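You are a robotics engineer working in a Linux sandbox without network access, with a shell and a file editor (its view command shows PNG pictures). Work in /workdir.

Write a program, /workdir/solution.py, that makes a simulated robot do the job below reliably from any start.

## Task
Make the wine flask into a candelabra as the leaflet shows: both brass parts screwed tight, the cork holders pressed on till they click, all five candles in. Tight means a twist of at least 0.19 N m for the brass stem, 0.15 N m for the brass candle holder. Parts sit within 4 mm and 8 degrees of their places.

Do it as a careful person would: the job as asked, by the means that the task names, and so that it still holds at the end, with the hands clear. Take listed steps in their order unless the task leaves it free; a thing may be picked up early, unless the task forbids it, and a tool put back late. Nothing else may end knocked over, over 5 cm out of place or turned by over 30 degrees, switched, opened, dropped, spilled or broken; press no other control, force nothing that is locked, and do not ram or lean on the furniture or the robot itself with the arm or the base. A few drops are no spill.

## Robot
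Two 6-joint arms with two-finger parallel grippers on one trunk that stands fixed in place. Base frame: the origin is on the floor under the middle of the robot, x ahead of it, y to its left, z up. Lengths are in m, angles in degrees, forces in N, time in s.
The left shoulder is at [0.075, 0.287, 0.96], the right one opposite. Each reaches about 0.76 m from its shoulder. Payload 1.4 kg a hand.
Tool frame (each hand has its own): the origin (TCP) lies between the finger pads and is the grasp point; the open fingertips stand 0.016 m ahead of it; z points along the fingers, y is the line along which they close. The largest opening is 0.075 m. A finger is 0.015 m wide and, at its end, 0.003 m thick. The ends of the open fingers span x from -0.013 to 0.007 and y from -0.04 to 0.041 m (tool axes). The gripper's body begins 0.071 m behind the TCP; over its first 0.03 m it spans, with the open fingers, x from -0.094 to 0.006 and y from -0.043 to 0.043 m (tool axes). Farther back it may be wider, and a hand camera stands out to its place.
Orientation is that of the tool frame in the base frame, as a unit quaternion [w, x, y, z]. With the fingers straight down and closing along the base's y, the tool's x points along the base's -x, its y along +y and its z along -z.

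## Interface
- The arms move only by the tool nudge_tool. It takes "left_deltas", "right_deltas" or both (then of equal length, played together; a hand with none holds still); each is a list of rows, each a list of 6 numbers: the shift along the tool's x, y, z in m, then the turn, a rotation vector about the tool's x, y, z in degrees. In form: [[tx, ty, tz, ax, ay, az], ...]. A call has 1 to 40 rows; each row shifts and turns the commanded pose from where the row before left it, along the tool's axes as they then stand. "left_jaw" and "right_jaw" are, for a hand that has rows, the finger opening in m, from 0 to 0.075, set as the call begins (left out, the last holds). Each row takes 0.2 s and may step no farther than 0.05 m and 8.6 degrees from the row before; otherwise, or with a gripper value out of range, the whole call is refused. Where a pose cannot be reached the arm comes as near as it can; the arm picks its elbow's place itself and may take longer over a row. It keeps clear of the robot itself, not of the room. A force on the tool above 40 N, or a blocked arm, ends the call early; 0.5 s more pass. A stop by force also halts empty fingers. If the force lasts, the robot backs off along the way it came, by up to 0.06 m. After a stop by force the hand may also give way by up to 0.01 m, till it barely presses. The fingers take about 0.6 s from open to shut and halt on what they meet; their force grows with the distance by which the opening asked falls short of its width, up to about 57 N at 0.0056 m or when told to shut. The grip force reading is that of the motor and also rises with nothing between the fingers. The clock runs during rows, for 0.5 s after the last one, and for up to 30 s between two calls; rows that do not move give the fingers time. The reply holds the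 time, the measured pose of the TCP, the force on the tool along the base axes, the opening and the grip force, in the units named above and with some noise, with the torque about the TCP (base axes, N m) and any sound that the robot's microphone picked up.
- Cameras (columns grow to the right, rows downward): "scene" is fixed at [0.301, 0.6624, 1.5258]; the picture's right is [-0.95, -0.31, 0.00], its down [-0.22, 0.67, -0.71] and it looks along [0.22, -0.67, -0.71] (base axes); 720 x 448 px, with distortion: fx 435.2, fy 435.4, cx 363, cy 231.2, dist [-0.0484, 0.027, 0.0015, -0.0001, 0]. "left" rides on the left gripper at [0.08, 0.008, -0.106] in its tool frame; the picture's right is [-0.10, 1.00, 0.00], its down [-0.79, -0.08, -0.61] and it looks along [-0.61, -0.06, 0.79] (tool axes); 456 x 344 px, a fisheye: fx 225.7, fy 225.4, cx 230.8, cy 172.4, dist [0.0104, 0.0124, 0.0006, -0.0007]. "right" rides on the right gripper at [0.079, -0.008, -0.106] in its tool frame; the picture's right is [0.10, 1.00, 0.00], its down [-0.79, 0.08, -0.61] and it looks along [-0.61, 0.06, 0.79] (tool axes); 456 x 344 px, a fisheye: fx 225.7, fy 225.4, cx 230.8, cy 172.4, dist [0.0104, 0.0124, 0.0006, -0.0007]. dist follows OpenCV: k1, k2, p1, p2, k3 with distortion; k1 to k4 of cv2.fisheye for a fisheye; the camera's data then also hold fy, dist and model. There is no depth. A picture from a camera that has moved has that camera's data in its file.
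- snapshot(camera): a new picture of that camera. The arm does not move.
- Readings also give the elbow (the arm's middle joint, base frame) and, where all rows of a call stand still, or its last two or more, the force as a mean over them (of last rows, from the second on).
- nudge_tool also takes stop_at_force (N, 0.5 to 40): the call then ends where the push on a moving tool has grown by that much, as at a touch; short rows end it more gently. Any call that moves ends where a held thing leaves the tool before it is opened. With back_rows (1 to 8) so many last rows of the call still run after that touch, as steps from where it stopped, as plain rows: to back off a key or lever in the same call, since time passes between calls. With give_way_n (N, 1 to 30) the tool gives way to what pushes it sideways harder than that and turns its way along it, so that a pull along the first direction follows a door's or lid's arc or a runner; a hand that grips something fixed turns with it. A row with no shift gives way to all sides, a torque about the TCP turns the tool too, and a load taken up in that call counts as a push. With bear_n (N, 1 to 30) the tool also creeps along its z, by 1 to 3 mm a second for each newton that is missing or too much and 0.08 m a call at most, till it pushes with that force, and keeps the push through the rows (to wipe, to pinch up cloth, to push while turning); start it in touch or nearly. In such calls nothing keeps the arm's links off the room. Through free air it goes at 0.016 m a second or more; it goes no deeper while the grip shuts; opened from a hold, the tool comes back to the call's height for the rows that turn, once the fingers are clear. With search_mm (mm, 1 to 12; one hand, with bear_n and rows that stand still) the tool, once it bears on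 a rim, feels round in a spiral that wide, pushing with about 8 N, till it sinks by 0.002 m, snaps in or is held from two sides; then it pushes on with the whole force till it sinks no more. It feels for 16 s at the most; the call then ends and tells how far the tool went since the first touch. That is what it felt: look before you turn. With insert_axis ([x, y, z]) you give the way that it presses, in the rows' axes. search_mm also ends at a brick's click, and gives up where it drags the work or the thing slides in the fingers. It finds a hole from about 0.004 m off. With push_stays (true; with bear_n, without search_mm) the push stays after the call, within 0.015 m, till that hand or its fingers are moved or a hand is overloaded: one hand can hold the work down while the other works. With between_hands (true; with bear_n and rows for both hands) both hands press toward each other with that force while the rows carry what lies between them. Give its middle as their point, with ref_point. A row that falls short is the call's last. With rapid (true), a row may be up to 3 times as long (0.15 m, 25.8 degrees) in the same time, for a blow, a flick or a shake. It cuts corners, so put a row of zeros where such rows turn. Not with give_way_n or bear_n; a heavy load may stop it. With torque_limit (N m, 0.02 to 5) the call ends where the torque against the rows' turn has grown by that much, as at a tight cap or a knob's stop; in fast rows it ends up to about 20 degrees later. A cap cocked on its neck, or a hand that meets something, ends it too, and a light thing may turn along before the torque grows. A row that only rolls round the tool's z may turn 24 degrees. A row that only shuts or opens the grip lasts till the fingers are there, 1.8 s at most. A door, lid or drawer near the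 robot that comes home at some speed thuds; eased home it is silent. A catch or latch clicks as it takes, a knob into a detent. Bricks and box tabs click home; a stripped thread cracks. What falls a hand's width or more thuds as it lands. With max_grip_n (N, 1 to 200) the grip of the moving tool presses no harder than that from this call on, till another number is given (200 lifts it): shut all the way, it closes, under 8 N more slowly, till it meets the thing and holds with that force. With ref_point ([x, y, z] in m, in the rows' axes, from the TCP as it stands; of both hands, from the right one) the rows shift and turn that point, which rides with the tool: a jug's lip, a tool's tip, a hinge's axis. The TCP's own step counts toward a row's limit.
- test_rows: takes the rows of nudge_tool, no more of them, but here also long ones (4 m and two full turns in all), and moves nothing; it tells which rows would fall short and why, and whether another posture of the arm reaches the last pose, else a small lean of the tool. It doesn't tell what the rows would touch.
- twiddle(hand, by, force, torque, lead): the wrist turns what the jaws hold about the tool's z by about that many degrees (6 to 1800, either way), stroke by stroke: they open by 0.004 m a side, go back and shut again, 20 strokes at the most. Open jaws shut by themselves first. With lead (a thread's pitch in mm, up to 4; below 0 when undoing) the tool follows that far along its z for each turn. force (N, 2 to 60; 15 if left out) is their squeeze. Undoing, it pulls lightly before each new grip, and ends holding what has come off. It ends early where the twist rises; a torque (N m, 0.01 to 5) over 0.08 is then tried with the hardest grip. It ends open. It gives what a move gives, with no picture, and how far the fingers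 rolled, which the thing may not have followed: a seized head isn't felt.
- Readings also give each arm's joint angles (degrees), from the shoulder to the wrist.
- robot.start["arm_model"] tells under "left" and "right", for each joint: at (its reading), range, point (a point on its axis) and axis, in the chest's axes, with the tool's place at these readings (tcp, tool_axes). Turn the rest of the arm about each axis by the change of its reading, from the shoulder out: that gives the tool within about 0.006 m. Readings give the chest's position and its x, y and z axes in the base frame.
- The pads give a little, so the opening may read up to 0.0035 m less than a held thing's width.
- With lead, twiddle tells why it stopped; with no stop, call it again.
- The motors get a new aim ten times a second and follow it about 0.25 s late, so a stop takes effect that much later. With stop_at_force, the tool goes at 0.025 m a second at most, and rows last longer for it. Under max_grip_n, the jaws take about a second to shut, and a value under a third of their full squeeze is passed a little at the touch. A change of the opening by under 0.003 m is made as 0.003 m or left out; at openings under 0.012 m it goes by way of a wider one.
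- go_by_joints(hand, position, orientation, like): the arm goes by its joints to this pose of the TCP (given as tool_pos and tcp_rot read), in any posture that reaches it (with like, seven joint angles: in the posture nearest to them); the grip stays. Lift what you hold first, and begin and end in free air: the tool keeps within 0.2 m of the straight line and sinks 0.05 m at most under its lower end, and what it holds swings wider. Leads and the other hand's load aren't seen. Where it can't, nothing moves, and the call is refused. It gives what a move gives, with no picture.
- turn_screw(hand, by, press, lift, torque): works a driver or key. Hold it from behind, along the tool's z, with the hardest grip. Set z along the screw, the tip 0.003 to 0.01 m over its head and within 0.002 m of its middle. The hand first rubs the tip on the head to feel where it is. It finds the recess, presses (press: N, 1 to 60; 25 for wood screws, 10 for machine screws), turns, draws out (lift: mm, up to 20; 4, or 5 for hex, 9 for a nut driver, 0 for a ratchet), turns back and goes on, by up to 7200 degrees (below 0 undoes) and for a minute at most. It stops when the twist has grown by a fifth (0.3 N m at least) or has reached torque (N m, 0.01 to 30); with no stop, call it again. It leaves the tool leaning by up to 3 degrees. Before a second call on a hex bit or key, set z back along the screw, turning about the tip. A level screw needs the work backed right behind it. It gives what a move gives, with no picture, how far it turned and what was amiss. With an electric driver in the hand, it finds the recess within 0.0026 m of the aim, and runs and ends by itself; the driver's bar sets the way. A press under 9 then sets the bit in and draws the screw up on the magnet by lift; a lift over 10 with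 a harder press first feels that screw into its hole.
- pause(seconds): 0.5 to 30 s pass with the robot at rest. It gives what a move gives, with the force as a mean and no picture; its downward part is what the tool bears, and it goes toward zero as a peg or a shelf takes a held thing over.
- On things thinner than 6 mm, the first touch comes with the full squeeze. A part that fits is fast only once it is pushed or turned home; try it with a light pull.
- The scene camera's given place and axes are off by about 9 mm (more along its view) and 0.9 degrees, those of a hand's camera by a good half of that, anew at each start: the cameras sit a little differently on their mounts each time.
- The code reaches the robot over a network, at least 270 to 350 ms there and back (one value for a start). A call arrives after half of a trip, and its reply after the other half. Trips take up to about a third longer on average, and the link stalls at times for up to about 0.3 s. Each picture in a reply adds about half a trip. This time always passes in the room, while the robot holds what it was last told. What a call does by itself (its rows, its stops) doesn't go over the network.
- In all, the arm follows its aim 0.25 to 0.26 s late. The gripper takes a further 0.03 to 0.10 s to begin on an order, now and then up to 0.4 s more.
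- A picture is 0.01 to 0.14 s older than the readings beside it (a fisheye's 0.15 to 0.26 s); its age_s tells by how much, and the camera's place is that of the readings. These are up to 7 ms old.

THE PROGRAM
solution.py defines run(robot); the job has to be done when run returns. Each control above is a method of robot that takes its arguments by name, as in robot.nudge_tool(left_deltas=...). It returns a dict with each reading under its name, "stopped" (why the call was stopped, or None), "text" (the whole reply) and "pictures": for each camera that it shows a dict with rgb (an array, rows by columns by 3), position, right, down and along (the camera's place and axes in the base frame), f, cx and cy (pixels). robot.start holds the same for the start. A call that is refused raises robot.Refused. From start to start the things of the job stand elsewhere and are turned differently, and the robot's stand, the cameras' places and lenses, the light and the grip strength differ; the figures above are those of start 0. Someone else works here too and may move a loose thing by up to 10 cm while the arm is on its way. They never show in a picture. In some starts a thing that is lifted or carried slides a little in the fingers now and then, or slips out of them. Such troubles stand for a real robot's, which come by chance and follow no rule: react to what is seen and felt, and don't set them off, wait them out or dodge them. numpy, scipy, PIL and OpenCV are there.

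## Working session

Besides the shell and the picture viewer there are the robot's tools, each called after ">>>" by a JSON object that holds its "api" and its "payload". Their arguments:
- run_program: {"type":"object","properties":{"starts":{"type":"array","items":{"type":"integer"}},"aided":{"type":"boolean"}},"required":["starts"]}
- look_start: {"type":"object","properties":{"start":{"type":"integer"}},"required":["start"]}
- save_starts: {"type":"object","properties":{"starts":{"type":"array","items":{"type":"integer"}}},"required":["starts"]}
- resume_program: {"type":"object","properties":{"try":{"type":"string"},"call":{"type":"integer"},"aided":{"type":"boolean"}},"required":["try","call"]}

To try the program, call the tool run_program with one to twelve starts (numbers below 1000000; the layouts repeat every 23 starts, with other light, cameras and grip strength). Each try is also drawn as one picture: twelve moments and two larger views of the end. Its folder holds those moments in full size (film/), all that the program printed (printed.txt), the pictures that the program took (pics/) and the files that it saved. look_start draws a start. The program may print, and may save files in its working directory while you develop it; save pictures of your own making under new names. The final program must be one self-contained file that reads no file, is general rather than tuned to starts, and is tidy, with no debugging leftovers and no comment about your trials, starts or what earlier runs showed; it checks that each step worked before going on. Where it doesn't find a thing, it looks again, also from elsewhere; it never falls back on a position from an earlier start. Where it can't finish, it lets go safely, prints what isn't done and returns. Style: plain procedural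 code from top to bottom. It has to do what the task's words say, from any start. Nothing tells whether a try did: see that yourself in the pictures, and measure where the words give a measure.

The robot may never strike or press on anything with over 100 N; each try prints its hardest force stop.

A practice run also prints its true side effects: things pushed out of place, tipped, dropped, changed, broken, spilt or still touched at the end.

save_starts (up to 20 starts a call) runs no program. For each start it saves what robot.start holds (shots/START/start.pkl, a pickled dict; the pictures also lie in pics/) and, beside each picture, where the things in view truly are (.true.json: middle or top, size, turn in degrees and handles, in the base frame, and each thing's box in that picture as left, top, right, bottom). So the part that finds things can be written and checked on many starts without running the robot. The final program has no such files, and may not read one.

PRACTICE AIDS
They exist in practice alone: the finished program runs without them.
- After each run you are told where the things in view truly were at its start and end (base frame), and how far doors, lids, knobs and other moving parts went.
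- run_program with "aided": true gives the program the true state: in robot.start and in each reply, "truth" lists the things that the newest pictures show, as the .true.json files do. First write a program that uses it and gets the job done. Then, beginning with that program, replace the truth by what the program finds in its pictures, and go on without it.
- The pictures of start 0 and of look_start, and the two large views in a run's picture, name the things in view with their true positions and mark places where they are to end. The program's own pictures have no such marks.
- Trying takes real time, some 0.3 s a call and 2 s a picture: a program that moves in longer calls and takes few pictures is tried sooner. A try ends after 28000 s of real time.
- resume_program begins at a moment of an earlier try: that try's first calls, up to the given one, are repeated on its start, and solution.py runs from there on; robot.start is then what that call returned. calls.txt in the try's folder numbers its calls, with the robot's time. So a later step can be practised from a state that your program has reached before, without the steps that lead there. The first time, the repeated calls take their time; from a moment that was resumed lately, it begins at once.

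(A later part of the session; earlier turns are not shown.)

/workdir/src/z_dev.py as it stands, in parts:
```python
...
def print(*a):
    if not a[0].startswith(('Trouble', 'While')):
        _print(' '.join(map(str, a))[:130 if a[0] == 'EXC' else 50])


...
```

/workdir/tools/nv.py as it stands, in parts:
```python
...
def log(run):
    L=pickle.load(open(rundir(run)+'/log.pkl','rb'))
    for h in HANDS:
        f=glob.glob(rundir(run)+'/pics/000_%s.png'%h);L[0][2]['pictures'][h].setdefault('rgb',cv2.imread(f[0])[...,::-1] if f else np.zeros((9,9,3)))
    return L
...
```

```bash
cd /workdir && cat src/g_plan.py; ls tools runs | head -80; cat tools/ed.py tools/dry.py
```

```text
# ---------------------------------------------------------------- planning ways, views and grasps

CAMERA_TILT = 37.7
LIFT = 50
PLATFORM = np.array([[0, 0, 830], [190, 410, 45]])      # the robot's own stand: middle and half size
LINKS = np.array([(0, 70), (0.33, 55), (0.66, 55), (1, 75), (1.25, 80),     # balls along the chain's points
                  (1.5, 62), (1.7, 54), (1.85, 48), (2, 48), (2.5, 52), (3, 56), (4, 42)])
SWEEP = np.array([7, 7, 6, 4, 3, 2])        # about how far the hand goes for a degree of each joint
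HOLDS = {                                   # width, heights at which to pinch, squeeze and weight in N
    'flask': (30, [168], 200, 15), 'stem': (36, [11], 200, 1), 'pan': (58, [9.5], 40, 0.5),
    'dark': (18, [9.5], 200, 0.3), 'pale': (18, [9.5], 200, 0.3), 'bead': (26, [13], 40, 0.1),
    'dish': (44, [9], 40, 0.2), 'holder': (27.6, [17], 200, 1), 'cork': (24, [17], 200, 0),
    'red': (13, [30, 45, 60], 30, 0.1), 'white': (13, [30, 45, 60], 30, 0.1)}


@cache
def hand_balls(opening):
    """Balls (x, y, z, radius) that fill a hand with its camera, in tool axes."""
    sections = np.array(FINGER + ((16, -2, 2, 0, 1),))
    filling = [(x, y, -80, 22) for x in (-86, -61, -36, -11) for y in (-32, 0, 32)]
    filling += [(x, side * (opening / 2 + 17), z, 14) for x, z in ((-90, -66), (-90, -80), (-68, -66), (0, -66))
                for side in (-1, 1)]
    filling += [(-44, 0, -125, 40), (10, 0, -122, 18), (35, 0, -122, 18), (60, 0, -120, 18),
                (88, -9, -117, 18), (88, 9, -117, 18)]
    for z in (15, 11, 3, -6, -16, -28, -41, -54):
        back, front, inner, outer = (np.interp(z, sections[:, 0], column) for column in sections.T[1:])
        r = (outer - inner) / 2
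        filling += [(x, side * (opening / 2 + inner + r), z, r)
                    for x in np.linspace(back + r, front - r, 2 + (z < 0)) for side in (-1, 1)]
    return np.array(filling)


def balls(hand, q, opening, held=None):
    """The centres and radii of balls that fill an arm and what it holds."""
    local = hand_balls(round(opening))
    if held:
        local = np.r_[local, np.pad(held['p'] + held['form']['skin'] @ held['R'].T, ((0, 0), (0, 1)))]
    p, R = true_pose(hand, q, ARM[hand]['errors'])
    links = (1 - abs(LINKS[:, :1] - np.arange(6))).clip(0) @ np.stack(chain(hand, q)[0], -2)
    return np.concatenate([links, p[..., None, :] + local[:, :3] @ R.mT], -2), np.r_[LINKS[:, 1], local[:, 3]]


def room(points, things, hand=None):
    """About how far points are from these things, from this hand's arm and from all that stands around."""
    height = points[..., 2] - TABLE
    limits = [clearance(points, things), height, 870 - points[..., 0],
              norm((abs(points - PLATFORM[0]) - PLATFORM[1]).clip(0))]
    if JOB.get('surveyed') and every('flask'):
        limits += [np.maximum(on_grid(JOB['leaflet'], points - height[..., None] * [0.3, 0, 0]), height - 330),
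                   np.maximum(on_grid(JOB['clutter'], points) - 15, height - 100)]
    else:
        limits.append(np.maximum(230 - points[..., 0], height - 215))
    if hand:
        centres, radii = balls(hand, joints(hand), ARM[hand]['opening'], ARM[hand]['held'])
        limits.append((cdist(points.reshape(-1, 3), centres) - radii - 26).min(1).reshape(height.shape))
    return np.min(limits, 0)


def gaps(hand, q, opening, things=None):
    """How far an arm keeps from these things; with none given, with its load and from all else."""
    held = ARM[hand]['held'] if things is None else None
    centres, radii = balls(hand, q, opening, held)
    centres, radii = centres[:, 5:], radii[5:]
    free = room(centres, others(held), OTHER[hand]) if things is None else room(centres, things)
    free = np.minimum(free, norm((centres - SHOULDER[hand])[..., :2]) - 70 + 200 * (radii > 46)) - radii
    if held:
        return np.minimum(free.min(1), 8 + 0.4 * on_grid(JOB['inside'], forward(hand, q)[0]))
    return free.min(1)


def spare(hand, q, ends, wanted):
    """By how much the gaps are wider than needed; near the ends of a way, less is needed."""
    gap = gaps(hand, np.r_[ends, q], ARM[hand]['opening'])
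    return gap[2:] - np.minimum(wanted, (gap[:2] - 3 + wanted / 100 * cdist(q * SWEEP, ends * SWEEP)).min(1))


def waypoints(hand, ends):
    """Random joint angles above and behind both ends of a way, and in the free air between."""
    p, R = forward(hand, ends)
    offsets = DICE.normal(size=(30, 2, 3)) * 0.3 + DICE.random((30, 2, 1)) * UP - DICE.random((30, 2, 1)) * R[..., 2]
    near = inverse(hand, p + unit(offsets) * np.geomspace(25, 330, 30)[:, None, None], R)
    swing, reach, height, pitch = DICE.uniform([-60, 220, -110, 0], [60, 450, 140, 60], (40, 4)).T
    far = inverse(hand, SHOULDER[hand] + reach[:, None] * level(swing) + np.outer(height, UP), attitude(swing, pitch))
    return np.concatenate([q[margin > 3] for q, margin in (near, far)])


def route(hand, p, R):
    """A clear way through joint space to a tool pose, or None. Only the legs of the shortest way so far are tested."""
    goal, margin = aim(hand, p, R)
    ends = np.array([joints(hand), goal])
    for wanted in (22, 22, 14, 7) if margin > 0 else ():
        nodes = np.r_[waypoints(hand, ends), ARM[hand].get('trail', ends)[1:-1]]
        nodes = np.r_[ends, nodes[spare(hand, nodes, ends, wanted) > 0]]
        legs = (nodes - nodes[:, None]) * SWEEP
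        costs, tested = norm(legs) + 60, np.zeros(legs.shape[:2], bool)
        for _ in range(100):
            onward, path = dijkstra(costs, indices=1, return_predecessors=True)[1], [0]
            if onward[0] < 0:
                break
            while path[-1] != 1:
                path.append(onward[path[-1]])
            untested = [leg for leg in zip(path, path[1:]) if not tested[leg]]
            if not untested:
                return nodes[path]
            a, b = untested[0]
            tested[a, b] = tested[b, a] = True
            q = np.linspace(nodes[a], nodes[b], int(norm(legs[a, b]) / 12) + 5)
            margins = spare(hand, q, ends, wanted)
            if margins.min() < 0:
                snag = ((q[margins.argmin()] - nodes) * SWEEP)[:, None]
                share = (np.vecdot(snag, legs) / (norm(legs) ** 2 + 1)).clip(0, 1)
                costs[(norm(share[..., None] * legs - snag) < 45) & ~tested] *= 1.3
                costs[a, b] = costs[b, a] = np.inf
    return None


def take(hand, path):
    """Goes along a way, easing into and out of each leg."""
    ARM[hand]['trail'], rows = path, []
    for a, b in zip(path, path[1:]):
        count = int(max(norm((b - a) * SWEEP) / 36, norm(b - a) / 6)) + 3
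        rows += list(a + np.outer(0.5 - 0.5 * np.cos(np.linspace(0, np.pi, count)[1:]), b - a))
    follow(hand, rows, still=3)


def travel(hand, p, R):
    path = route(hand, p, R)
    if path is None:
        raise RuntimeError('no clear way for the %s arm' % hand)
    take(hand, path)


def park(hand):
    p = np.array([250, -400 * SIDE[hand], 1030])
    if norm(tool(hand)[0] - p) > 30:
        travel(hand, p, attitude(0, 20))
        anchor(hand)


def viewpoint(hand, target, slopes, across=np.zeros(3), sink=0):
    """The cost and the pose of the best view of a point: near, clear, not through the fingers, across a direction,
    and with room for the other hand to sink that far."""
    distance, swing, slope, aside, above = DICE.uniform([170, -80, slopes[0], -25, 12],
                                                        [360, 80, slopes[1], 25, 28], (900, 5)).T
    swing += heading(target - SHOULDER[hand])
    sight = attitude(swing, 90 - slope)[..., 2]
    R = attitude(swing + aside, 90 - slope - CAMERA_TILT + above)
    p = target - distance[:, None] * sight - R @ ARM[hand]['camera']['p']
    q, margin = aim(hand, p, R)
    cost = np.where(margin > 4, distance / 80 + 3 * (sight @ across) ** 2 + (aside / 50) ** 2, np.inf)
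    ok = np.isfinite(cost)
    gap = np.min([gaps(hand, aim(hand, p[ok] + rise * UP, R[ok])[0], ARM[hand]['opening']) for rise in {0, sink}], 0)
    view = room(target - sight[ok, None] * np.arange(45, 170, 12)[:, None], THINGS, OTHER[hand]).min(1)
    cost[ok] += np.where(gap > 18, 20 / gap.clip(1), np.inf) + 12 / (view.clip(0) + 3)
    return cost.min(), hand, p[cost.argmin()], R[cost.argmin()]


def face(hands, *view):
    """Takes the one of these hands that gets the best view there. Returns that hand, or None."""
    for _ in range(3):
        cost, hand, p, R = min(viewpoint(hand, *view) for hand in hands)
        path = route(hand, p, R) if cost < np.inf else None
        say('  watch', hand, cost, norm(p + R @ ARM[hand]['camera']['p'] - view[0]).round(), path is not None)
        if path is not None:
            take(hand, path)
            return hand
    return None


def wide(kind):
    """How far the fingers open around a part."""
    return min(OPEN, HOLDS[kind][0] + (14 if kind in CANDLES else 24))


@cache
def grasps(kind):
    """Tool poses in a part's axes, by grasp and by the part's symmetry, and how poor each grasp is.
    From a poorness of 4 on, a grasp only serves to shift the part."""
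    wooden, heights = kind in WOODEN, HOLDS[kind][1]
    ways = [(-27 * wooden, height, 0, pitch, 0, min(2, ((pitch - 37) / 20) ** 2) + 1.5 * (pitch < 0))
            for height in heights for pitch in range(-110, 146, 5)]
    if wooden:
        ways += [(-PEG, 23, yaw, pitch, 0, 8) for yaw in range(0, 360, 15) for pitch in (0, 15, 30, 45, 55)]
    elif kind == 'stem':
        ways += [(-12, 11, 0, 90, roll, 6) for roll in (-90, 90)]
    elif kind not in ('flask', *CANDLES):
        top = SHAPES[kind]['size'][2]
        for pitch in range(44, 62, 2):
            ways += [(0, 1.35 * heights[0], 0, pitch, 0, 4), (-3, min(1.55 * heights[0], top + 3), 0, pitch, 0, 7)]
        ways += [(-x, top - z, 0, pitch + 180, 0, 4 + poor) for x, z, _, pitch, _, poor in ways if 25 < abs(pitch) < 56]
        ways += [(0, top / 2, 0, 90, roll, 8) for roll in (-90, 90) if top > 20]
    x, height, yaw, pitch, roll, poor = np.array(ways).T
    symmetries = spin(2, np.arange(0, 360, 180 if wooden else 10))
    R = symmetries @ attitude(yaw, pitch, roll)[:, None]
    return np.matvec(symmetries, np.c_[x, 0 * x, height][:, None]) - R @ PINCH, R, poor[:, None]


def efforts(hand, kind, p, R, rise, things, least=4):
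    """How awkward it is to come down to each tool pose from this far above;
    infinite where it is out of reach or leaves less than the least gap."""
    cost = np.where(abs(R[..., 2, 1]) < 0.4, (R[..., 2, 1] / 0.15) ** 2, np.inf)
    for height, opening in ((4, wide(kind)), (rise, wide(kind)), (rise / 3, HOLDS[kind][0])):
        ok = np.isfinite(cost)
        q, margin = aim(hand, p[ok] + height * UP, R[ok])
        gap, reached = np.full(len(q), -99.0), margin > max(least, 1)
        gap[reached] = gaps(hand, q[reached], opening, things)
        strain = 5 / margin.clip(1) + ((q[:, 4] - 90) / 90) ** 2 + (q[:, 5] / 120) ** 2 + (q[:, 0] / 70) ** 2
        strain += (q[:, 0] - 48).clip(0) ** 2 / 30 + (50 - q[:, 2]).clip(0) ** 2 / 80
        cost[ok] += np.where(gap > least, strain + 6 / gap.clip(1) - gap.clip(None, 0), np.inf)
    return cost


def options(kind, p, R, rise, things):
    """The efforts of holding a part at this pose, by hand, grasp and symmetry."""
    points, axes, _ = grasps(kind)
    return np.array([efforts(hand, kind, p + points @ R.T, R @ axes, rise, things) for hand in HANDS])


def picks(thing, ghosts=()):
    return options(thing['kind'], *pose(thing), LIFT, others(thing) + list(ghosts)) + grasps(thing['kind'])[2]


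def best_grasp(kind, here, there):
    """The cost, the hand and the grasp that suit two sets of options best. After setbacks, chance has a say."""
    total = here + there.min(2, keepdims=True)
    total += JOB['setbacks'] * (0.3 * DICE.random(total.shape) + DICE.uniform(-0.7, 0.7, (2, 1, 1)))
    hand, *index = np.unravel_index(total.argmin(), total.shape)
    return total.min(), HANDS[hand], [part[tuple(index)] for part in grasps(kind)[:2]]


def holding(thing, p, R):
    """The tool pose that brings a held thing to this pose."""
    R = R @ thing['R'].T
    return p - R @ thing['p'], R


def turns_of(thing, p, R, rise):
    """The turns that leave a held part looking as at this pose, after their efforts."""
    turns = R @ spin(2, np.arange(0, 360, 180 if thing['kind'] in WOODEN else 5))
    return efforts(thing['parent'], thing['kind'], *holding(thing, p + 3 * UP, turns), rise, others(thing), -6), turns


def handiest(thing, p, R, rise):
    cost, turns = turns_of(thing, p, R, rise)
    if np.isinf(cost.min()):
        raise RuntimeError('the %s does not lie in the fingers as it should' % NAMES[thing['kind']])
    return turns[cost.argmin()]


def free_places(thing, ghosts, count):
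    """Random poses in which a part would rest on the bare table, the roomiest first: upright, as it lies or lay,
    on its side if that is upside down, and as it hangs in fingers that point down."""
    before = thing['lay'] if thing['parent'] in HANDS else pose(thing)[1]
    ways = [np.eye(3), ON_ITS_ROD if thing['kind'] == 'stem' else before] + [spin(0, 90)] * 3 * (before[2, 2] < -0.7).item()
    ways += [attitude(0, 10) @ thing['R']] * (thing['parent'] in HANDS)
    found = []
    for cell in DICE.permutation(GRID[(JOB['free'] > 20) & (GRID[..., 0] < 600) & (abs(GRID[..., 1] + 50) < 480)])[:2500]:
        p, R = settle(thing['kind'], cell, spin(2, DICE.uniform(0, 360)) @ ways[len(found) % len(ways)])
        skin = p + thing['form']['skin'] @ R.T
        wanted = dict(free=8, clutter=70, inside=35 if abs(R[2, 2]) > 0.7 else 85)
        margin = min(25, *(on_grid(JOB[layer], skin).min() - least for layer, least in wanted.items()))
        if margin > 0 and (margin := min(margin, clearance(skin, others(thing) + ghosts).min() - 24)) > 0:
            found.append((-margin, len(found), p, R))
            if len(found) == 2 * count:
                break
    return [(p, R) for _, _, p, R in sorted(found)[:count]]


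runs:
003_start0
004_start0
005_start0
006_start0
007_start0
007_start23
007_start46
008_start0
009_start0
010_start0
011_start0
012_start0
013_start0
014_start0
015_start0
016_start0
017_start0
018_start0
019_start0
020_start0
021_start0
022_start0
023_start0
024_start0
025_start0
026_start0
027_start0
028_start0
028_start1
028_start10
028_start11
028_start2
028_start3
028_start4
028_start5
028_start6
028_start7
028_start8
028_start9
029_start12
029_start13
029_start14
029_start15
029_start16
029_start17
029_start18
029_start19
029_start20
029_start21
029_start22
030_start45
031_start0
031_start1
031_start3
031_start5
032_start0
032_start3
033_start3
033_start4
034_start0
034_start1
034_start3
034_start5
035_start1
036_start14
036_start15
036_start22
036_start3
036_start4
036_start5
037_start0
037_start1
037_start13
037_start14
037_start15
037_start16
037_start20
037_start22
037_start3
def sub(f,a,b,n=None):
    import glob
    f=glob.glob('/workdir/src/%s_*'%f)[0] if len(f)==1 else f
    s=open(f).read();assert a in s,(f,a);assert n is not None or s.count(a)==1,(f,a,s.count(a));open(f,'w').write(s.replace(a,b))
def fun(f,name,new):
    import glob,re
    f=glob.glob('/workdir/src/%s_*'%f)[0];s=open(f).read()
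    m=re.search(r'^def %s\(.*?(?=^\S|\Z)'%name,s,re.S|re.M);assert m,name
    open(f,'w').write(s[:m.start()]+(new.strip('\n')+'\n\n\n' if new else '')+s[m.end():])
# planning-only dry run on surveyed scenes: perfect arms, no pictures
from nv import *
import nv,os,traceback
VERB=len(sys.argv)>2
def scene(s):
    f='/workdir/v/scene%d.pkl'%s
    if not os.path.exists(f):
        replay(sv(s));pickle.dump((ARM,JOB,THINGS),open(f,'wb'))
    a,j,t=pickle.load(open(f,'rb'));ARM.update(a);JOB.clear();JOB.update(j);THINGS[:]=t
ROWS=[0]
def play(hand,commands,still=1,jaw=None,pace=1.,**o):
    arm=ARM[hand];ROWS[0]+=len(commands)+still+5
    if jaw is not None:
        arm['opening']=jaw
        if jaw==0:
            t=min([t for t in THINGS if t['kind']!='rack' and not (t['kind']=='flask' and t['mounted'])],key=lambda t:clearance(spot(hand,PINCH)[None],[t])[0]);arm['opening']=HOLDS[t['kind']][0]-1.
    JOB['clicks']=1
def follow(hand,path,**o):
    ARM[hand]['joints']=ARM[hand]['read']=np.array(path[-1]);ARM[hand]['command']=np.array(path[-1]);ROWS[0]+=len(path)+6;return ''
def tap(hand,step): follow(hand,[joints(hand)+step])
OUT=[]
def say(*a):
    OUT.append(' '.join(('%.2f'%x if isinstance(x,float) else str(x)) for x in a))
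    if VERB and not a[0].startswith('  ') or VERB and 'watch' in a[0]: print('%.0f'%(time.time()-t0),OUT[-1])
real={k:getattr(nv,k) for k in('track','study','chart','take_bearings','route')}
def route(*a):
    t=time.time();r=real['route'](*a)
    if r is None or time.time()-t>2.5: pickle.dump((ARM,{k:v for k,v in JOB.items() if k not in('robot','steps')},THINGS,a),open('/workdir/v/route_%d_%d.pkl'%(s,len(OUT)),'wb'))
    if time.time()-t>2: say('slow route',time.time()-t,r is not None)
    return r
for s in eval(sys.argv[1]):
    vars(nv).update(real);scene(s);t0=time.time();OUT.clear();ROWS[0]=0
    vars(nv).update(route=route,play=play,follow=follow,tap=tap,say=say,photograph=lambda h:dict(hand=h),track=lambda *a,**k:dict(good=True,score=1,surprise=0,upset=np.zeros(6),shown=1,colour=1),
        study=lambda p:0,chart=lambda p:0,take_bearings=lambda *a,**k:[],resume=lambda r:True,print=lambda *a:0)
    for h in HANDS: follow(h,[aim(h,np.array([250,-400*SIDE[h],1030]),attitude(0,20))[0]])
    JOB['surveyed']=True;nv.twist=lambda h:1.;JOB['robot']=types.SimpleNamespace(Refused=KeyError)
    angle=DICE.uniform(0,180)
    def cross(): d=mounted('dark')[0];d['R']=spin(2,angle)@d['R']
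    def scr(k): mounted(k)[0]['p'][2]=THREADS[k][0];screw(k)
    JOB['steps']=[(a,cross if f is find_cross else scr if f is screw else f,*r) for a,f,*r in STEPS[1:]]
    for h in HANDS: ARM[h].update(bias=np.zeros(6),load=0*UP)
    while len(every('cork'))<4: c=add('cork',None,[0,0,740],np.eye(3),ON_TABLE);c['p']=min(free_places(c,[],20),key=lambda x:norm(x[0]-[350,-350,740]))[0]
    for item in os.environ.get('FLIP','').split():
        k,a=item.split(':');t=[t for t in every(k) if not t.get('flipped')][0];t['flipped']=1
        c=middle(t) if k not in CANDLES else free_places(t,[],3)[0][0]
        place(t,None,*settle(k,c,(t['R'] if k in WOODEN else spin(2,DICE.uniform(0,360)))@spin(0,float(a))),ON_TABLE)
    try: nv.run(None);end='FAIL '+JOB['steps'][0][0] if JOB['steps'] else 'done'
    except RuntimeError as e: end='FAIL '+str(e)
    print(s,end,'cpu %.0f robot %.0f'%(time.time()-t0,ROWS[0]*.2),[o[5:] for o in OUT if o.startswith('site')][:1],'shifts',*[o.split()[1] for o in OUT if o.startswith('shift')],set(o for o in OUT if o.startswith('TROUBLE')),'angle %.0f'%(angle%90),'max bring %.0f'%max(float(o.split()[2]) for o in OUT if o.startswith('bring'))if any(o.startswith('bring') for o in OUT) else 0,'watch',sorted(round(float(o.split()[1]),0) for o in OUT if o.startswith('  watch'))[-3:],'slow',sum(o.startswith('slow') for o in OUT),flush=True)
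```

```bash
cd /workdir && cat tools/end.py; ./py tools/end.py 41_40 41_5 41_30 2>&1 | tail -60; cat f.sh; grep -n "|49[0-9]\]\|50[0-9]\]" runs/041_start40/say.txt | grep -v "tap\|  see" | head -60
```

```text
# end.py runs: true offsets and tilts of the mounted parts in the last pictures
from nv import *
for run in sys.argv[1:]:
    L=log(run);T=[]
    for t,c,r in L[::-1][:40]:
        for x in r.get('truth') or []:
            k=TRUE_NAMES.get(x['name']);p=np.array(x['centre'])*1e3
            if k and p[2]>930 and not any(k==kk and norm(p-pp)<60 for kk,pp,_ in T): T.append((k,p,x))
    g=lambda k:[(p,x) for kk,p,x in T if kk==k]
    try: c=g('stem')[0][0];yaw=g('dark')[0][1]['yaw']
    except IndexError: print(run,'-');continue
    pegs=np.r_[[c],c+86*level(yaw+np.arange(4)*90.)]
    f=lambda p,x:'%.0f/%.0f/%d'%(norm((pegs-p)[:,:2]).min(),p[2]%100,x['tilt'])
    print(run,'x%.0f'%wrap(g('pale')[0][1]['yaw']-yaw-90,180) if g('pale') else '',*[k+' '+' '.join(f(*a) for a in g(k)) for k in('stem','holder','dish','cork','red','white')])
41_40 x1 stem 0/65/0 holder 0/11/0 dish 2/75/0 1/99/0 2/75/0 2/75/0 2/75/0 cork  red 2/31/1 2/30/1 1/30/2 7/30/8 white 0/54/0
41_5 x0 stem 0/65/0 holder 0/11/0 dish 1/99/0 2/75/0 1/75/0 2/75/0 1/75/0 cork  red 1/30/0 1/30/0 1/30/0 1/30/1 white 0/54/0
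41_30 x0 stem 0/65/0 holder 0/11/0 dish 0/75/0 2/75/0 1/75/0 1/99/0 1/75/0 cork  red 1/30/1 0/30/0 2/30/0 1/30/1 white 0/54/0
#!/bin/bash
# f.sh run from to [extra filter]
awk -F'[[|]' -v a=$2 -v b=$3 '$2+0>=a && $2+0<=b' /workdir/runs/0${1%_*}_start${1#*_}/say.txt | grep -v "${4:- tap \|  see\|  hold\|   at \|  line }" | cut -c1-${W:-170}
1973:[1662|490]   hold r 0.63 5 False [28.2 -0.1 43.9] [-0.58  0.   -0.82]
1974:[1662|490]   line [-0.01  0.09  5.55] miss 0.93 askew 1.4
1980:[1665|491]   hold l 0.67 0 False [28.2 -0.1 44. ] [-0.58  0.   -0.81]
1984:[1666|492]   hold r 0.69 2 False [27.8 -0.  44.1] [-0.58  0.   -0.82]
1985:[1666|492]   line [-0.41 -0.01  5.47] miss 0.59 askew 1.3
1993:[1671|493]   hold l 0.67 0 False [27.8 -0.  44.1] [-0.58  0.   -0.81]
1997:[1672|494]   hold r 0.68 2 False [27.6  0.  44.2] [-0.58  0.   -0.81]
1998:[1672|494]   line [-0.55 -0.73  5.29] miss 0.26 askew 1.2
2002:[1674|495]   hold l 0.85 1 False [27.6  0.  44.2] [-0.58  0.   -0.82]
2006:[1675|496]   hold r 0.69 2 False [27.5 -0.  44.2] [-0.58  0.   -0.82]
2007:[1675|496]   DIP red 1 [-1.  -0.3 -9.5] [-1.3  1.  -0.  -0.6 -0.6 -1. ]
2011:[1677|497]   hold l 0.85 0 False [27.5 -0.1 44.2] [-0.58  0.   -0.82]
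2015:[1678|498]   hold r 0.67 1 False [27.5 -0.  44.3] [-0.58  0.   -0.82]
2016:[1678|498]   down [-0.9 -0.5  1. ] [-1.2  1.3  0.8]
2017:[1682|499]   ON red l 0.86 1.00 0.77 False [0.  0.2 0.1] 2.50
2018:[1683|500]   ON red r 0.74 0.88 0.82 True [-0.3 -0.1  1.4] 4.20
2019:[1683|500] STEP look the candelabra over
2020:[1686|501]   ON white l 0.84 0.91 0.78 False [-0.1  0.   0. ] 0.50
2021:[1688|502]   ON red l 0.58 0.89 0.78 False [ 0.  -0.   0.1] 7.30
2022:[1690|503]   ON red l 0.80 0.95 0.79 False [ 0.1 -0.   0.2] 1.80
2023:[1692|504]   ON red l 0.84 0.84 0.78 False [0.  0.  0.2] 2.40
2024:[1695|505]   ON red l 0.68 1.00 0.77 False [ 0. -0.  0.] 2.10
2025:[1695|505] STEP []
2026:[1700|505] real 5055.17 cpu 203.15 robot 3374.20
```

```bash
cd /workdir && cat tools/nv.py | head -80; cat > /tmp/t.py <<'E'
from nv import *
L=log('41_40')
for t,c,r in L:
    if t=='snapshot' and c['pic']>=484:
        for x in r.get('truth') or []:
            if 'red' in x['name'] and x['centre'][2]>0.93 : 
                if x['name'].endswith('%s'%sys.argv[1]) or len(sys.argv)>2: print(c['call'],c['pic'],{k:v for k,v in x.items() if k not in('box',)})
E
./py /tmp/t.py 1 a | tail -12; cat py
```

```text
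import sys,pickle,glob,time,numpy as np,cv2,types,copy
sys.path.insert(0,'/workdir/tools')
from sheet import sheet,rundir
np.set_printoptions(precision=2,suppress=True,linewidth=200)
NOTES=[]
import traceback as _tb
def note(picture,thing,fit): NOTES.append((picture,thing,dict(fit,kind=thing['kind']) if thing else fit))
def say(*a): print(*a)
def tag(*a): pass
def keep(): pass
for f in sorted(glob.glob('/workdir/src/[a-y]_*.py')): exec(compile(open(f).read(),f,'exec'))
def log(run):
    L=pickle.load(open(rundir(run)+'/log.pkl','rb'))
    for h in HANDS:
        f=glob.glob(rundir(run)+'/pics/000_%s.png'%h);L[0][2]['pictures'][h].setdefault('rgb',cv2.imread(f[0])[...,::-1] if f else np.zeros((9,9,3)))
    return L
def pictures(L): return [(t,c,cam,p,r) for t,c,r in L[1:] for cam,p in r.get('pictures',{}).items()]
def setarm(c):
    for h in HANDS:
        a=c['arm'][h]
        if 'read' in ARM[h] and abs(ARM[h]['read']-a['read']).max()>0.02: ARM[h]['moved']=True
        ARM[h].update(joints=a.get('joints',a['read']-BACKLASH*np.tanh(1.6*(a['command']-a['read'])/FRICTION)).copy(),read=a['read'].copy(),command=a['command'].copy(),opening=float(a['opening']))
def begin(L):
    THINGS.clear();JOB.clear();NOTES.clear()
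    for h in HANDS: ARM[h]=dict(errors=np.zeros(29),friction=FRICTION.copy(),bias=np.zeros(6),load=0*UP,held=None)
    take_readings(L[0][2])
    for h in HANDS: ARM[h]['command']=ARM[h]['read'].copy()
    begin_scene(L[0][2]['pictures'])
def draw(rgb,fits,sc=2,crop=None,g=0.8):
    im=cv2.resize((255*(rgb/255)**g).astype(np.uint8),None,fx=sc,fy=sc,interpolation=cv2.INTER_CUBIC)
    for f in fits:
        if 'pixels' not in f: continue
        col=(0,255,255) if f.get('good') else (255,0,0) if 'good' in f else (255,255,0)
        u=(f['pixels']+.5)*sc-.5
        for x,y in u.round().astype(int): im[y,x]=col
        x,y=u.mean(0).astype(int);cv2.putText(im,'%s %.0f %.0f'%(f['kind'],100*f['score'],100*f['colour']),(int(x)-30,int(u[:,1].min())-3),0,.4,col)
    return im if crop is None else im[int(crop[1]*sc):int(crop[3]*sc),int(crop[0]*sc):int(crop[2]*sc)]
TRUE_NAMES={'copper drip pan':'pan','wooden bead':'bead','dark arm':'dark','pale arm':'pale','tin drip dish':'dish','red candle':'red','white candle':'white','brass stem':'stem','brass candle holder':'holder','cork candle holder':'cork'}
def truths(L):
    T={}
    for t,c,r in L:
        for x in r.get('truth') or []:
            if x['name'] in TRUE_NAMES: T[(TRUE_NAMES[x['name']],)+tuple(x['centre'])]=x
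    return [(k[0],np.array(k[1:])*1e3,x) for k,x in T.items()]
def replay(run,order=None):
    L=log(run);begin(L);P=[x for x in pictures(L) if x[2]!='scene'];out=[]
    for k in order or [4,3,0,1,2,5,6,11,10,7,8,9,12,13]:
        t,c,h,p,r=P[k];setarm(c);allow_for_play();pic=develop(h,p);pic['rgb']=p['rgb'];pic['c']=c;study(pic);pic['eye']=pose(pic['camera']);out.append(pic)
    return L,out
from scipy.spatial import cKDTree
def shape_jac(fit,eye,forms,d):
    """d(normal offset)/d(theta) from pairs of perturbed forms"""
    cols=[];X=fit['points'];Jt=fit['J'][:,:3]
    P0,D0=outline(forms[0],fit['p'],fit['R'],eye);D=unit(D0[cKDTree(P0).query(X)[1]])
    for pair in forms[1:]:
        v=[]
        for f in pair:
            P,Dn=outline(f,fit['p'],fit['R'],eye);Dn=unit(Dn);dd,i=cKDTree(np.c_[P,6*Dn]).query(np.c_[X,6*D]);e=P[i]-X;t=unit(Dn[i]+D);e-=t*(e*t).sum(1)[:,None]
            v.append(np.where(norm(e)<3*d,(e*Jt).sum(1),0))
        cols.append((v[0]-v[1])/(2*d))
    return np.array(cols).T
def variants(f,th,d): return [f(th)]+[(f(th+d*e),f(th-d*e)) for e in np.eye(len(th))]
def sv(s): return '%d_%d'%(28 if s<12 else 29,s)
def load(s,ks=range(14)):
    """survey pictures with truth-calibrated fixed cameras"""
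    L=log(sv(s));begin(L);C=pickle.load(open('/workdir/v/cal%d.pkl'%s,'rb'));P=[x for x in pictures(L) if x[2]!='scene']
    for k,p,R in C['things']+C.get('more',[]): add(k,None,p,R,ON_TABLE*.3)
    for h,e in zip(HANDS,C['errors']): ARM[h]['errors']=e.copy()
    for k in ks:
        t,c,h,p,r=P[k];setarm(c);allow_for_play()
        pic=dict(develop(h,p),rgb=p['rgb'],c=c,k=k,s=s,eye=C['eyes'][k],C=C);pic['camera']=dict(parent=None,p=pic['eye'][0],R=pic['eye'][1]);yield pic
def zoom(pic,f,size=150,mark=True,text=None):
    lo,hi=f['pixels'].min(0),f['pixels'].max(0);c=(lo+hi)/2;sc=size/((hi-lo).max()+12)
    M=np.array([[sc,0,size/2-sc*c[0]],[0,sc,size/2-sc*c[1]]]);im=cv2.warpAffine((255*(pic['rgb']/255)**.75).astype(np.uint8),M,(size,size),flags=cv2.INTER_CUBIC)
    if mark:
        for x,y in ((f['pixels']-c)*sc+size/2).round().astype(int): im[y,x]=(0,255,255)
    cv2.putText(im,text or '%s.%s %.0f %.0f'%(pic.get('s',''),pic['k'],100*f['score'],100*f['colour']),(2,10),0,.38,(0,0,255));return im
import zlib
def state(run,call):
    K=pickle.load(open(rundir(run)+'/kept.pkl','rb'));call=max(k for k in K if k<=call);a,j,t=pickle.loads(zlib.decompress(K[call]))
1690 503 {'name': 'red candle', 'centre': [0.429, 0.05, 1.031], 'size': [0.013, 0.013, 0.085], 'yaw': 21.0, 'tilt': 1, 'foot_top_z': [0.988, 1.073]}
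1690 503 {'name': 'red candle', 'centre': [0.448, -0.067, 1.03], 'size': [0.013, 0.013, 0.085], 'yaw': 7.0, 'tilt': 1, 'foot_top_z': [0.988, 1.073]}
1690 503 {'name': 'red candle', 'centre': [0.31, 0.032, 1.03], 'size': [0.013, 0.013, 0.085], 'yaw': 41.0, 'tilt': 2, 'foot_top_z': [0.987, 1.073]}
1690 503 {'name': 'red candle', 'centre': [0.334, -0.084, 1.03], 'size': [0.013, 0.013, 0.085], 'yaw': -1.0, 'tilt': 8, 'foot_top_z': [0.987, 1.074]}
1692 504 {'name': 'red candle', 'centre': [0.429, 0.05, 1.031], 'size': [0.013, 0.013, 0.085], 'yaw': 21.0, 'tilt': 1, 'foot_top_z': [0.988, 1.073]}
1692 504 {'name': 'red candle', 'centre': [0.448, -0.067, 1.03], 'size': [0.013, 0.013, 0.085], 'yaw': 7.0, 'tilt': 1, 'foot_top_z': [0.988, 1.073]}
1692 504 {'name': 'red candle', 'centre': [0.31, 0.032, 1.03], 'size': [0.013, 0.013, 0.085], 'yaw': 41.0, 'tilt': 2, 'foot_top_z': [0.987, 1.073]}
1692 504 {'name': 'red candle', 'centre': [0.334, -0.084, 1.03], 'size': [0.013, 0.013, 0.085], 'yaw': -1.0, 'tilt': 8, 'foot_top_z': [0.987, 1.074]}
1695 505 {'name': 'red candle', 'centre': [0.429, 0.05, 1.031], 'size': [0.013, 0.013, 0.085], 'yaw': 21.0, 'tilt': 1, 'foot_top_z': [0.988, 1.073]}
1695 505 {'name': 'red candle', 'centre': [0.448, -0.067, 1.03], 'size': [0.013, 0.013, 0.085], 'yaw': 7.0, 'tilt': 1, 'foot_top_z': [0.988, 1.073]}
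1695 505 {'name': 'red candle', 'centre': [0.31, 0.032, 1.03], 'size': [0.013, 0.013, 0.085], 'yaw': 41.0, 'tilt': 2, 'foot_top_z': [0.987, 1.073]}
1695 505 {'name': 'red candle', 'centre': [0.334, -0.084, 1.03], 'size': [0.013, 0.013, 0.085], 'yaw': -1.0, 'tilt': 8, 'foot_top_z': [0.987, 1.074]}
#!/bin/bash
rm -f /workdir/v/a.png; PYTHONPATH=$PYTHONPATH:/workdir/tools:/workdir OPENBLAS_NUM_THREADS=1 python3 "$@"
```

```bash
cd /workdir && cat tools/rp.py rp.sh; sed -n 80,120p tools/nv.py
```

```text
# rp.py tag runs [kinds] [v]: open-loop replay of the pictures taken while parts are put on; error of held part against its base
from nv import *
import nv,re,os
from w import images
if os.environ.get('EXTRA'): exec(open(os.environ['EXTRA']).read(),nv.__dict__)
V=len(sys.argv)>4
nv.say=print if V else lambda *a:None
def episodes(run):
    S=open(rundir(run)+'/say.txt').read().split('\n');E=[];cur=None
    for l in S:
        m=re.match(r'\[(\d+)\|(\d+)\] +(\S+) *(.*)',l)
        if not m: continue
        call,pic,w,rest=int(m[1]),int(m[2]),m[3],m[4]
        if w=='bring': cur=dict(call=call,pic0=pic+1,kind=rest.split()[0],marks=[]);E.append(cur)
        elif cur and w in('line','DIP','down','skew','no'): cur['marks'].append((pic,w))
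        elif w in('ON','TROUBLE','STEP'): cur=None
    return [e for e in E if e['marks']]
def replay_episode(run,L,get,e):
    state(run,e['call']);args=[]
    nv.mount=lambda *a:args.extend(a);nv.search=lambda *a:None
    st=STEPS[JOB['steps']];(nv.set_candle if st[1] is nv.review else st[1])(*st[2:])
    if not args: return []
    kind,base,seat,entry=args;marks=dict(e['marks']);last=max(marks)
    shots=[(c,r) for t,c,r in L if t=='snapshot' and e['pic0']<=c['pic']<=last]
    held=[next((t for t in pickle.loads(c['things'])[0] if t['parent'] in HANDS),None) for c,r in shots]
    first=next(h for h in held if h);thing=next(t for t in THINGS if t['number']==first['number']);hand=first['parent'];out=[];pair={}
    for (c,r),h in zip(shots,held):
        setarm(c);cam=list(r['pictures'])[0];n0=len(NOTES)
        def photo(hh,c=c,r=r,cam=cam):
            allow_for_play();return dict(nv.develop(cam,dict(r['pictures'][cam],rgb=get(c['pic']))),pic=c['pic'])
        nv.photograph=photo
        if not h:
            pic=photo(cam);nv.track(pic,ARM[hand]['fingers'],least=.45);nv.take_bearings(pic,thing);nv.track(pic,thing,least=.42,upset=8*ON_TABLE)
        elif thing['parent']!=hand:
            place(thing,hand,h['p'],h['R'],np.zeros(6));loosen(thing,nv.about_pinch(thing,nv.IN_FINGERS));ARM[hand]['held']=thing;nv.check_hold(photo(cam),thing)
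        else:
            pair[cam]=(c,r)
            if len(pair)<2: continue
            w=marks.get(c['pic'],'line');oks={};T={}
            if w=='DIP': loosen(mounted('flask')[0],.4*ON_TABLE)
            try:
                for hh in hand,OTHER[hand]:
                    nv.photograph=lambda hh:photo(hh,*pair[hh],hh)
                    oks[hh]=bool(nv.inspect(hh,spot(base,seat+dict(down=0,no=0,skew=14).get(w,entry)*UP)))
                    for x in pair[hh][1].get('truth') or []: T.setdefault(TRUE_NAMES.get(x['name']),[]).append(np.array(x['centre'])*1e3)
            except RuntimeError: break
            pair={};oks=[oks[h] for h in HANDS]
            near=lambda t:min(T.get(t['kind'],[np.full(3,np.nan)]),key=lambda p:norm(p-middle(t)))
            ref=min(mounted('dish'),key=lambda t:norm(middle(t)-middle(base))) if base['kind']=='cork' else base
            err=(middle(thing)-near(thing))-(middle(ref)-near(ref))
            out.append(dict(run=run,pic=c['pic'],call=e['call'],kind=kind,w=w,err=err,oks=oks,hand=hand,p=thing['p'].copy()))
            if V: print('====',c['pic'],w,'err',err.round(1),oks)
        if not V: NOTES.clear()
    return out
if __name__=='__main__':
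    out=[]
    for run in sys.argv[2].split():
        run,_,pic=run.partition(':');L=log(run);get,cams=images(rundir(run))
        for e in episodes(run):
            if (sys.argv[3]=='all' or e['kind'] in sys.argv[3].split()) and (not pic or e['pic0']<=int(pic)<=e['marks'][-1][0]):
                out+=replay_episode(run,L,get,e)
    if V and sys.argv[4]!='v':
        ims=[];w=int(sys.argv[7])//2
        for k in eval('['+sys.argv[4]+']'):
            F=[f for p,t,f in NOTES if p['pic']==abs(k) and 'pixels' in f];x,y=F[-1]['pixels'].mean(0).clip(w,[456-w,344-w])
            ims.append(draw(get(abs(k)),F*(k>0),float(sys.argv[5]),(x-w,y-w,x+w,y+w)).copy());cv2.putText(ims[-1],str(k),(2,11),0,.4,(255,255,0))
        sheet(ims,int(sys.argv[6]))
    if not V: pickle.dump(out,open('/workdir/v/rp_%s.pkl'%sys.argv[1],'wb'))
#!/bin/bash
# rp.sh tag kinds
cd /workdir; rm -f v/rp_$1_*
./py tools/rp.py $1_a "${A:-41_5 41_27 41_30 41_31 41_40 41_44}" "$2" & ./py tools/rp.py $1_b "${B:-41_47 41_48 41_52 41_55 41_59 41_69}" "$2"; wait; ./py tools/rs.py $1
    K=pickle.load(open(rundir(run)+'/kept.pkl','rb'));call=max(k for k in K if k<=call);a,j,t=pickle.loads(zlib.decompress(K[call]))
    ARM.update(a);JOB.clear();JOB.update(j);THINGS[:]=t
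    for t in THINGS: t['form']=SHAPES[t['kind']]
    for a in ARM.values(): a.setdefault('white',np.float32([150,140,135]));a.setdefault('cast',a['white']/a['white'][1])
    return call
def chartpic():
    im=np.dstack([JOB['leaflet']==0,JOB['bare'],JOB['clutter']==0]).astype(np.uint8)*150+np.uint8(JOB['inside']>0)[...,None]*60
    im[clearance(GRID+10*UP,THINGS)<3]=255
    return cv2.resize(im[::-1,::-1],None,fx=1.3,fy=1.3)
```

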